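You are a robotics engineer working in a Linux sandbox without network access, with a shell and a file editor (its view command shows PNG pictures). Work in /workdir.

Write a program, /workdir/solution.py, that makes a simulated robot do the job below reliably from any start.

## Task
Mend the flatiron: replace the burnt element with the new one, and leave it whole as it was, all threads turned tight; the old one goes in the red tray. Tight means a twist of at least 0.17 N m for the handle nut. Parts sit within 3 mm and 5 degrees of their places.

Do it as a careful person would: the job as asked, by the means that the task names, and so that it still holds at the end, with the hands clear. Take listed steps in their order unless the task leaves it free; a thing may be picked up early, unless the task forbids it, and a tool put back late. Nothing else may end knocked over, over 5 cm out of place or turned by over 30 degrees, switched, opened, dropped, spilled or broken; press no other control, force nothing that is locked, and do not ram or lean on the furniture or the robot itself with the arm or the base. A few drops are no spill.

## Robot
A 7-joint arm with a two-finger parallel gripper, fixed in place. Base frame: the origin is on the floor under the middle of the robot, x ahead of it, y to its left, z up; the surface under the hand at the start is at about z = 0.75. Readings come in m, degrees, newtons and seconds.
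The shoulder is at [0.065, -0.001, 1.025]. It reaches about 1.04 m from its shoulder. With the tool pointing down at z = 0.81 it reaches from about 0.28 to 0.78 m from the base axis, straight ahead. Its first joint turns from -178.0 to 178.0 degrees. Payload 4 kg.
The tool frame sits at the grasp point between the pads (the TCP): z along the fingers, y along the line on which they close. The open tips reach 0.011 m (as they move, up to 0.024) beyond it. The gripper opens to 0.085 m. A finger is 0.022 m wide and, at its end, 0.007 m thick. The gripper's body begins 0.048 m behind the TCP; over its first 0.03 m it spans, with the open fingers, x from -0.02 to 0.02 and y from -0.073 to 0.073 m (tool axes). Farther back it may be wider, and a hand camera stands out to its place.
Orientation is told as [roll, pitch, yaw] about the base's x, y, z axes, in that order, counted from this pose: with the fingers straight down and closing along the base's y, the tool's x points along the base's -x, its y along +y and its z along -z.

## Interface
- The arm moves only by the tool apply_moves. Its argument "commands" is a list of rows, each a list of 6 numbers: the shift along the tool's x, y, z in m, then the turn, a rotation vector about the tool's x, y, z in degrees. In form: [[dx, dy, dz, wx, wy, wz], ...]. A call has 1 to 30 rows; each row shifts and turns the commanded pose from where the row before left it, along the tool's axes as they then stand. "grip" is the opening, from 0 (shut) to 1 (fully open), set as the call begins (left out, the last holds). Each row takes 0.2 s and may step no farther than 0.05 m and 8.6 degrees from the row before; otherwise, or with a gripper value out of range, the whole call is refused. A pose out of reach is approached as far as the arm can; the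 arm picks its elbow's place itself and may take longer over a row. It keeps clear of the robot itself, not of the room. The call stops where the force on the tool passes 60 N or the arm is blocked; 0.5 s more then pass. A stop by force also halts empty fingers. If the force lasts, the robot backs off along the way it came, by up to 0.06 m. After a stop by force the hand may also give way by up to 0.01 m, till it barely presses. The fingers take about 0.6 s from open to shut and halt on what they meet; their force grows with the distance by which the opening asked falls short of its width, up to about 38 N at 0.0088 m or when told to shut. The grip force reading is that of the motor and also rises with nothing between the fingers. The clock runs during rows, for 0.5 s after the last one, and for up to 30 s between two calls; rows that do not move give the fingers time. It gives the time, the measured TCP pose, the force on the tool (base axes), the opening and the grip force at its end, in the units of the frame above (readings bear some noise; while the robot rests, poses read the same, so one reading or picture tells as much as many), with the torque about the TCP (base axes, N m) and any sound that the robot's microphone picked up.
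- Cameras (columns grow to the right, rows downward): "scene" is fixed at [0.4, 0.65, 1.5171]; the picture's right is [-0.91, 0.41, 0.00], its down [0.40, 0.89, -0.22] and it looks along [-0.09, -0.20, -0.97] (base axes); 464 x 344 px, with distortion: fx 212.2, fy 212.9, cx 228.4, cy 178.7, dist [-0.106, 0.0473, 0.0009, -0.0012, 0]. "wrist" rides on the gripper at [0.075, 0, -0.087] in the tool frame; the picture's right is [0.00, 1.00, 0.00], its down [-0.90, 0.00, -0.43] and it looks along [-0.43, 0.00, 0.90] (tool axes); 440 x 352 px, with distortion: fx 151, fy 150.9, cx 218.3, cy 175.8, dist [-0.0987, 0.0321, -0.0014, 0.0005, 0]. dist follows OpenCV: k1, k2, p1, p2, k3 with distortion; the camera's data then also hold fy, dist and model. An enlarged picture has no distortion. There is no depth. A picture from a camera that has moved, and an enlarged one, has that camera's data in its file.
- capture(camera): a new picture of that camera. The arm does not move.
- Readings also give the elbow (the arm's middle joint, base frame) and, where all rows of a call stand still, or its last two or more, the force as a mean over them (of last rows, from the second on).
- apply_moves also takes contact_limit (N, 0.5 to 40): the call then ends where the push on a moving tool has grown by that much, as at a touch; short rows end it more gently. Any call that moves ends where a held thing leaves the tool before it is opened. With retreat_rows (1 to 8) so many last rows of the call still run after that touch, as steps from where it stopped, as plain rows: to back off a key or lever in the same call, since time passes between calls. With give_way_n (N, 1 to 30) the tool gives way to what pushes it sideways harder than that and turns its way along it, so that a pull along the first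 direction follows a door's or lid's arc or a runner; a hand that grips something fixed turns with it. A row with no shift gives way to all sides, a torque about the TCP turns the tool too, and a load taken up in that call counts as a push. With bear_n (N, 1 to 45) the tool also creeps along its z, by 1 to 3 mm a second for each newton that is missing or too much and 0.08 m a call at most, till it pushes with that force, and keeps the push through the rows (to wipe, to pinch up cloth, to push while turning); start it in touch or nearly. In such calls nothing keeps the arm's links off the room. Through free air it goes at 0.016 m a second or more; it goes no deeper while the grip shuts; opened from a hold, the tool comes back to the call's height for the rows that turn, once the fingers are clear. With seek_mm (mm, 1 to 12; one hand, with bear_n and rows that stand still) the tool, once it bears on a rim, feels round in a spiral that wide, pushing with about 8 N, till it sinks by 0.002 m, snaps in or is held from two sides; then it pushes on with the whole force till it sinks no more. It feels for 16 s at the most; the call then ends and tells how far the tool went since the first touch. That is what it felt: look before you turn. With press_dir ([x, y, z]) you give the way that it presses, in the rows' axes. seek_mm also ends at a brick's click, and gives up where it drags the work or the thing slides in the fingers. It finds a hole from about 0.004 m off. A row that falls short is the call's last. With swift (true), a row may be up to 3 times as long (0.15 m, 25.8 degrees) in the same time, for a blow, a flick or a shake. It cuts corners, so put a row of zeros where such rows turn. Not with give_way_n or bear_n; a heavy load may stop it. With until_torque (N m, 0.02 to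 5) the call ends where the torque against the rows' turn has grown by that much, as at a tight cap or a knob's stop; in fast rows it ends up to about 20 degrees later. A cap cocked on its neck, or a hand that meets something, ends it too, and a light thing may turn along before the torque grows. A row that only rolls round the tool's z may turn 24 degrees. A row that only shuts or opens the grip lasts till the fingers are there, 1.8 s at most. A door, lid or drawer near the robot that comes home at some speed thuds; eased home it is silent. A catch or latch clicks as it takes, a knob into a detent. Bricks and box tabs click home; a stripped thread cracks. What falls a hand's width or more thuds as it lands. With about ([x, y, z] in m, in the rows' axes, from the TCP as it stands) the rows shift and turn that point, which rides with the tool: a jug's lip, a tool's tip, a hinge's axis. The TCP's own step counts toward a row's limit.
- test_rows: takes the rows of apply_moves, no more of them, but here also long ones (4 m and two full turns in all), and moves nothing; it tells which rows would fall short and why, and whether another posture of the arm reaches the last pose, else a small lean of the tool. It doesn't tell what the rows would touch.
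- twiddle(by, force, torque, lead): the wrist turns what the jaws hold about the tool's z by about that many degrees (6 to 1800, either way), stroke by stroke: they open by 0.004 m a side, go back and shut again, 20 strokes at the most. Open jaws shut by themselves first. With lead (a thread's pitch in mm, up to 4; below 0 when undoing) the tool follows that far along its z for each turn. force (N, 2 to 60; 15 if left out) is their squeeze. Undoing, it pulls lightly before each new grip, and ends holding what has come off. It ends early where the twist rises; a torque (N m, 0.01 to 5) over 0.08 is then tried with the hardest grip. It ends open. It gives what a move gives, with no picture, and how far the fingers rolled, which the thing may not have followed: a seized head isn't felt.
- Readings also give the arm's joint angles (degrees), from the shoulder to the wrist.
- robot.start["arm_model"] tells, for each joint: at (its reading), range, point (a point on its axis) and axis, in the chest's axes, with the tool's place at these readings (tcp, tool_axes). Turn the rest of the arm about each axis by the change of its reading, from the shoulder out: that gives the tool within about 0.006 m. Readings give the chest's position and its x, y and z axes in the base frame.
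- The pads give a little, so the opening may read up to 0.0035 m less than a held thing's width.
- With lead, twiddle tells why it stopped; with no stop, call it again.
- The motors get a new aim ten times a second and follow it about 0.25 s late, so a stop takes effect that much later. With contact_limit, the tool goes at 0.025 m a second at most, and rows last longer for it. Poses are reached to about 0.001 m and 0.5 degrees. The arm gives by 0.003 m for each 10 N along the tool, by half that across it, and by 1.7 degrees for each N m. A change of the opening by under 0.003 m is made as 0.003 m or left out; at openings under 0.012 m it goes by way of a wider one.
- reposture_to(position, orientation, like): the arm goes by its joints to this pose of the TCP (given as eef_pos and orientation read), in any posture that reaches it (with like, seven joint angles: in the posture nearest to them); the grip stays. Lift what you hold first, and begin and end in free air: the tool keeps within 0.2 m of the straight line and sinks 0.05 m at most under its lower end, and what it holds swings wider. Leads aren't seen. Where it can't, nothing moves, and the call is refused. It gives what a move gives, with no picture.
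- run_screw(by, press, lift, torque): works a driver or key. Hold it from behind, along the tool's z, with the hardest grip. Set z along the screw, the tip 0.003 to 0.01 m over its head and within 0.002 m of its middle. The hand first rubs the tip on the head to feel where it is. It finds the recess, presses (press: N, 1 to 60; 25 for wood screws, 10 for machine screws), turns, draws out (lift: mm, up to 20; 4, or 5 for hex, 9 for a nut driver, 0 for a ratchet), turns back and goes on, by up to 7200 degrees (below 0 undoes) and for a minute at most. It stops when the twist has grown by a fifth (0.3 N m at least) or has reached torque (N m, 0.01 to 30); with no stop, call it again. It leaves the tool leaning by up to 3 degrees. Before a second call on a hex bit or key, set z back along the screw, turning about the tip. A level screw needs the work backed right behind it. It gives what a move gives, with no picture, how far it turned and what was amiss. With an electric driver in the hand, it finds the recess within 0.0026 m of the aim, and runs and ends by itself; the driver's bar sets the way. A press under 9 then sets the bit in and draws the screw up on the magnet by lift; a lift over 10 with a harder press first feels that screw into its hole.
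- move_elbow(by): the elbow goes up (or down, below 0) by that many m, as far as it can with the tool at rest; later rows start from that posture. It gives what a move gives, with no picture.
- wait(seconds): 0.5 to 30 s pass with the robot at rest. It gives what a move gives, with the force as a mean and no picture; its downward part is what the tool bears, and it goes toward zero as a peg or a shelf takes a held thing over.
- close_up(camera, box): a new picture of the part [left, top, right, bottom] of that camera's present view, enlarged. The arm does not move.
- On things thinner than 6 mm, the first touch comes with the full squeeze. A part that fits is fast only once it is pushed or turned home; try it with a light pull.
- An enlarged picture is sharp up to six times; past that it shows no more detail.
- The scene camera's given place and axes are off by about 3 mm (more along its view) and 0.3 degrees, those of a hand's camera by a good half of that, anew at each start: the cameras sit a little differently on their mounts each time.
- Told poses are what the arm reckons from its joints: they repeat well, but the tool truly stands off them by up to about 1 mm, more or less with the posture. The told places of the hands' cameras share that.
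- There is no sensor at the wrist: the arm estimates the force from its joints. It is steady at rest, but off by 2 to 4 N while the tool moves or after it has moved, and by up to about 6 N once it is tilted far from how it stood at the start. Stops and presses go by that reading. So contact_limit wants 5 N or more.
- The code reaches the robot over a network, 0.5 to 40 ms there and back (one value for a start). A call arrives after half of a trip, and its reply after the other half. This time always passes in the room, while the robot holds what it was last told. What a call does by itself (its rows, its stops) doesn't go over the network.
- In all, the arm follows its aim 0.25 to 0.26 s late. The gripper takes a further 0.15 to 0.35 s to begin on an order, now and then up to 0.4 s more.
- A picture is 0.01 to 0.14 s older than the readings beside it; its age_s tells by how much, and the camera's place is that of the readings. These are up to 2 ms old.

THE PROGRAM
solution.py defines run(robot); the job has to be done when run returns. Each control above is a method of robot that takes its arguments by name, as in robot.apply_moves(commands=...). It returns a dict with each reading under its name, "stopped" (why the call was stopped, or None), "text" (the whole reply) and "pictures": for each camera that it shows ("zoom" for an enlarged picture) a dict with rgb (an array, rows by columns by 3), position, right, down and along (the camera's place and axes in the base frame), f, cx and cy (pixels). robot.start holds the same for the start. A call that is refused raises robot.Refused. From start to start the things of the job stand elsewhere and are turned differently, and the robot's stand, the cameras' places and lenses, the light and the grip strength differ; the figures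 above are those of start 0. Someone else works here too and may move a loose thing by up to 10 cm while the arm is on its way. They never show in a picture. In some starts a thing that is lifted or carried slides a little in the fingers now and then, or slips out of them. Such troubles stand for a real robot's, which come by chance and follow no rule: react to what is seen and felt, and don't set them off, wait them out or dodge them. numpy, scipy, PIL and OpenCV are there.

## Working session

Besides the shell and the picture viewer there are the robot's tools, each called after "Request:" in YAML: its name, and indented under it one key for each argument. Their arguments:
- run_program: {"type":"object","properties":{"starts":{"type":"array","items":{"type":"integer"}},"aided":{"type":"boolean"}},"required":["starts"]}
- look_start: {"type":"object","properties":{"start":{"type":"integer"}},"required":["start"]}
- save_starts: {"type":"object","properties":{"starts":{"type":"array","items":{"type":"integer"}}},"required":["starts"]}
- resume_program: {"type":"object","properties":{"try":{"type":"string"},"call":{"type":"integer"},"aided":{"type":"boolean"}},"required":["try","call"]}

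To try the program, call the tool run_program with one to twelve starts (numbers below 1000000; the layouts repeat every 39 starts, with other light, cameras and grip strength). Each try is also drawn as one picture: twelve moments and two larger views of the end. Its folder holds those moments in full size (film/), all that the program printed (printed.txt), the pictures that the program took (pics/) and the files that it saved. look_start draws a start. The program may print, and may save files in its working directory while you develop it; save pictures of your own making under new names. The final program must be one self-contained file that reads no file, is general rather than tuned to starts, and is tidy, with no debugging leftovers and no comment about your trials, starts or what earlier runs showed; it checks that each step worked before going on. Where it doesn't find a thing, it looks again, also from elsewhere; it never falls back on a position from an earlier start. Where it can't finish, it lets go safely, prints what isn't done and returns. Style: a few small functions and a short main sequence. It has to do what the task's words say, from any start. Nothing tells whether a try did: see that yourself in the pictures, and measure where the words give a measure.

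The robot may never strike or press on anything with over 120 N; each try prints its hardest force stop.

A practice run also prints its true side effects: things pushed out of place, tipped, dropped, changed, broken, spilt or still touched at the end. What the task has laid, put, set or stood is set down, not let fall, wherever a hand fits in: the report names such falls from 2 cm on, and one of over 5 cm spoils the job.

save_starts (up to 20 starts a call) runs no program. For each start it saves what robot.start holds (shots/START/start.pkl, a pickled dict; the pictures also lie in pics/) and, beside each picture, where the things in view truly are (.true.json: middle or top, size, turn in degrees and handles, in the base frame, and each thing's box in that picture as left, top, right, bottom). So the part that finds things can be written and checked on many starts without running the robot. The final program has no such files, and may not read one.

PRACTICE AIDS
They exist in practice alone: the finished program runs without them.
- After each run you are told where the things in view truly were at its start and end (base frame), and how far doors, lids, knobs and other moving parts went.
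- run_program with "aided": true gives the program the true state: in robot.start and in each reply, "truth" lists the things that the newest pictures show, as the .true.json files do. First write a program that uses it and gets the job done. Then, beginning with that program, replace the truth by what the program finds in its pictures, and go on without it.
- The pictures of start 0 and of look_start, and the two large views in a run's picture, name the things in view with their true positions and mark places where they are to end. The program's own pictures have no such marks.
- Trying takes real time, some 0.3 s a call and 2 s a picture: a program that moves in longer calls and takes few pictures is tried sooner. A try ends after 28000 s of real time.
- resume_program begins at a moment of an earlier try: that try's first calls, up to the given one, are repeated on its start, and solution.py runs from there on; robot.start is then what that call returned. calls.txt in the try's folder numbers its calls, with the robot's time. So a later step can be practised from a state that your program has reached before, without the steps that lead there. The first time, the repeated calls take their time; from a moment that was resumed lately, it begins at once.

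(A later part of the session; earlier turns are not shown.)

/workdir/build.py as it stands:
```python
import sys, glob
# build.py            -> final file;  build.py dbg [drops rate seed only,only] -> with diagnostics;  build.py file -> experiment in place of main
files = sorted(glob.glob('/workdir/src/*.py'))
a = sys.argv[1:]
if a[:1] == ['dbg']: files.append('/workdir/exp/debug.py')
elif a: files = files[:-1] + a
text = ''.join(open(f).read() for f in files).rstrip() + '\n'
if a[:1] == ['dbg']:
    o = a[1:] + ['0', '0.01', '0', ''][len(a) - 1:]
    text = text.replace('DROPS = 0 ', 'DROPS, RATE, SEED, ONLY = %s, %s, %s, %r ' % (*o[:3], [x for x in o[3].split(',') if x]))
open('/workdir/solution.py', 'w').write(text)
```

Request:
resume_program:
  try: "053_start390015"
  call: 605
  aided: true

```text
start 390015: the program ran to its end; ended at 1148 s after 130 calls; force stops 0; side effects: none; picture: runs/061_start390015/film.png
truly, at the start (base frame, m): iron soleplate middle [0.594, 0.375, 0.799], turned -154.0 degrees; iron hood middle [0.594, 0.375, 0.782], turned -154.0 degrees; iron handle middle [0.603, 0.38, 0.814], turned -154.0 degrees; new element middle [0.404, 0.456, 0.76], turned -6.0 degrees; handle nut middle [0.645, 0.4, 0.846], turned -154.0 degrees; handle nut middle [0.562, 0.36, 0.846], turned -154.0 degrees; red tray top [0.719, 0.244, 0.754], turned 126.0 degrees
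truly, at the end (base frame, m): iron soleplate middle [0.592, 0.373, 0.799], turned -154.0 degrees; iron hood middle [0.592, 0.374, 0.781], turned -155.0 degrees; iron handle middle [0.601, 0.378, 0.814], turned -155.0 degrees; handle nut middle [0.643, 0.398, 0.846], turned 6.0 degrees; handle nut middle [0.56, 0.358, 0.846], turned -174.0 degrees; burnt element middle [0.713, 0.241, 0.764], turned 36.0 degrees; red tray top [0.719, 0.244, 0.754], turned 126.0 degrees; red tray middle [0.719, 0.244, 0.764], turned -54.0 degrees; upturned basket middle [0.582, 0.716, 0.786], turned 150.0 degrees; air filter middle [0.786, 0.685, 0.817], turned -117.0 degrees
nut [0.642, 0.398, 0.846] free-running 0.15 slope -0.0032 at the end angle 0.29 stalls at -3.0
nut [0.56, 0.357, 0.846] free-running 0.11 slope -0.0035 at the end angle 0.36 stalls at -3.0
```

Request:
resume_program:
  try: "059_start390037"
  call: 574
  aided: true

```text
start 390037: the program ran to its end; ended at 1193 s after 130 calls; force stops 0; side effects: none; picture: runs/062_start390037/film.png
truly, at the start (base frame, m): iron soleplate middle [0.532, 0.409, 0.799], turned -87.0 degrees; iron hood middle [0.532, 0.41, 0.782], turned -87.0 degrees; iron handle middle [0.531, 0.42, 0.814], turned -87.0 degrees; new element middle [0.313, 0.492, 0.76], turned -49.0 degrees; handle nut middle [0.529, 0.466, 0.846], turned -87.0 degrees; handle nut middle [0.533, 0.374, 0.846], turned -87.0 degrees; red tray top [0.753, 0.285, 0.754], turned 136.0 degrees
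truly, at the end (base frame, m): iron soleplate middle [0.531, 0.408, 0.799], turned -88.0 degrees; iron hood middle [0.531, 0.41, 0.781], turned -89.0 degrees; iron handle middle [0.53, 0.42, 0.814], turned -88.0 degrees; handle nut middle [0.529, 0.465, 0.846], turned -104.0 degrees; handle nut middle [0.532, 0.373, 0.846], turned -97.0 degrees; burnt element middle [0.746, 0.28, 0.764], turned 46.0 degrees; red tray top [0.753, 0.285, 0.754], turned 136.0 degrees; red tray middle [0.753, 0.285, 0.764], turned -44.0 degrees; upturned basket middle [0.618, 0.752, 0.786], turned 150.0 degrees; leaflet middle [0.346, 0.728, 0.874], turned -45.0 degrees
nut [0.529, 0.465, 0.846] free-running 0.11 slope -0.0024 at the end angle 0.29 stalls at 4.0
nut [0.533, 0.373, 0.846] free-running 0.13 slope -0.0021 at the end angle 0.33 stalls at 0.0
```

```bash
cd /workdir; python3 build.py; md5sum solution.py final_v2.py runs/059_start390038/solution.py; wc -l solution.py; grep -n "truth\|open(\|pickle\|debug\|start [0-9]" solution.py; python3 -m pyflakes solution.py 2>&1 | head
```

```text
69d638b8ce67b06f95da7d095adea0ef  solution.py
69d638b8ce67b06f95da7d095adea0ef  final_v2.py
69d638b8ce67b06f95da7d095adea0ef  runs/059_start390038/solution.py
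1425 solution.py
python3.13: No module named pyflakes
```

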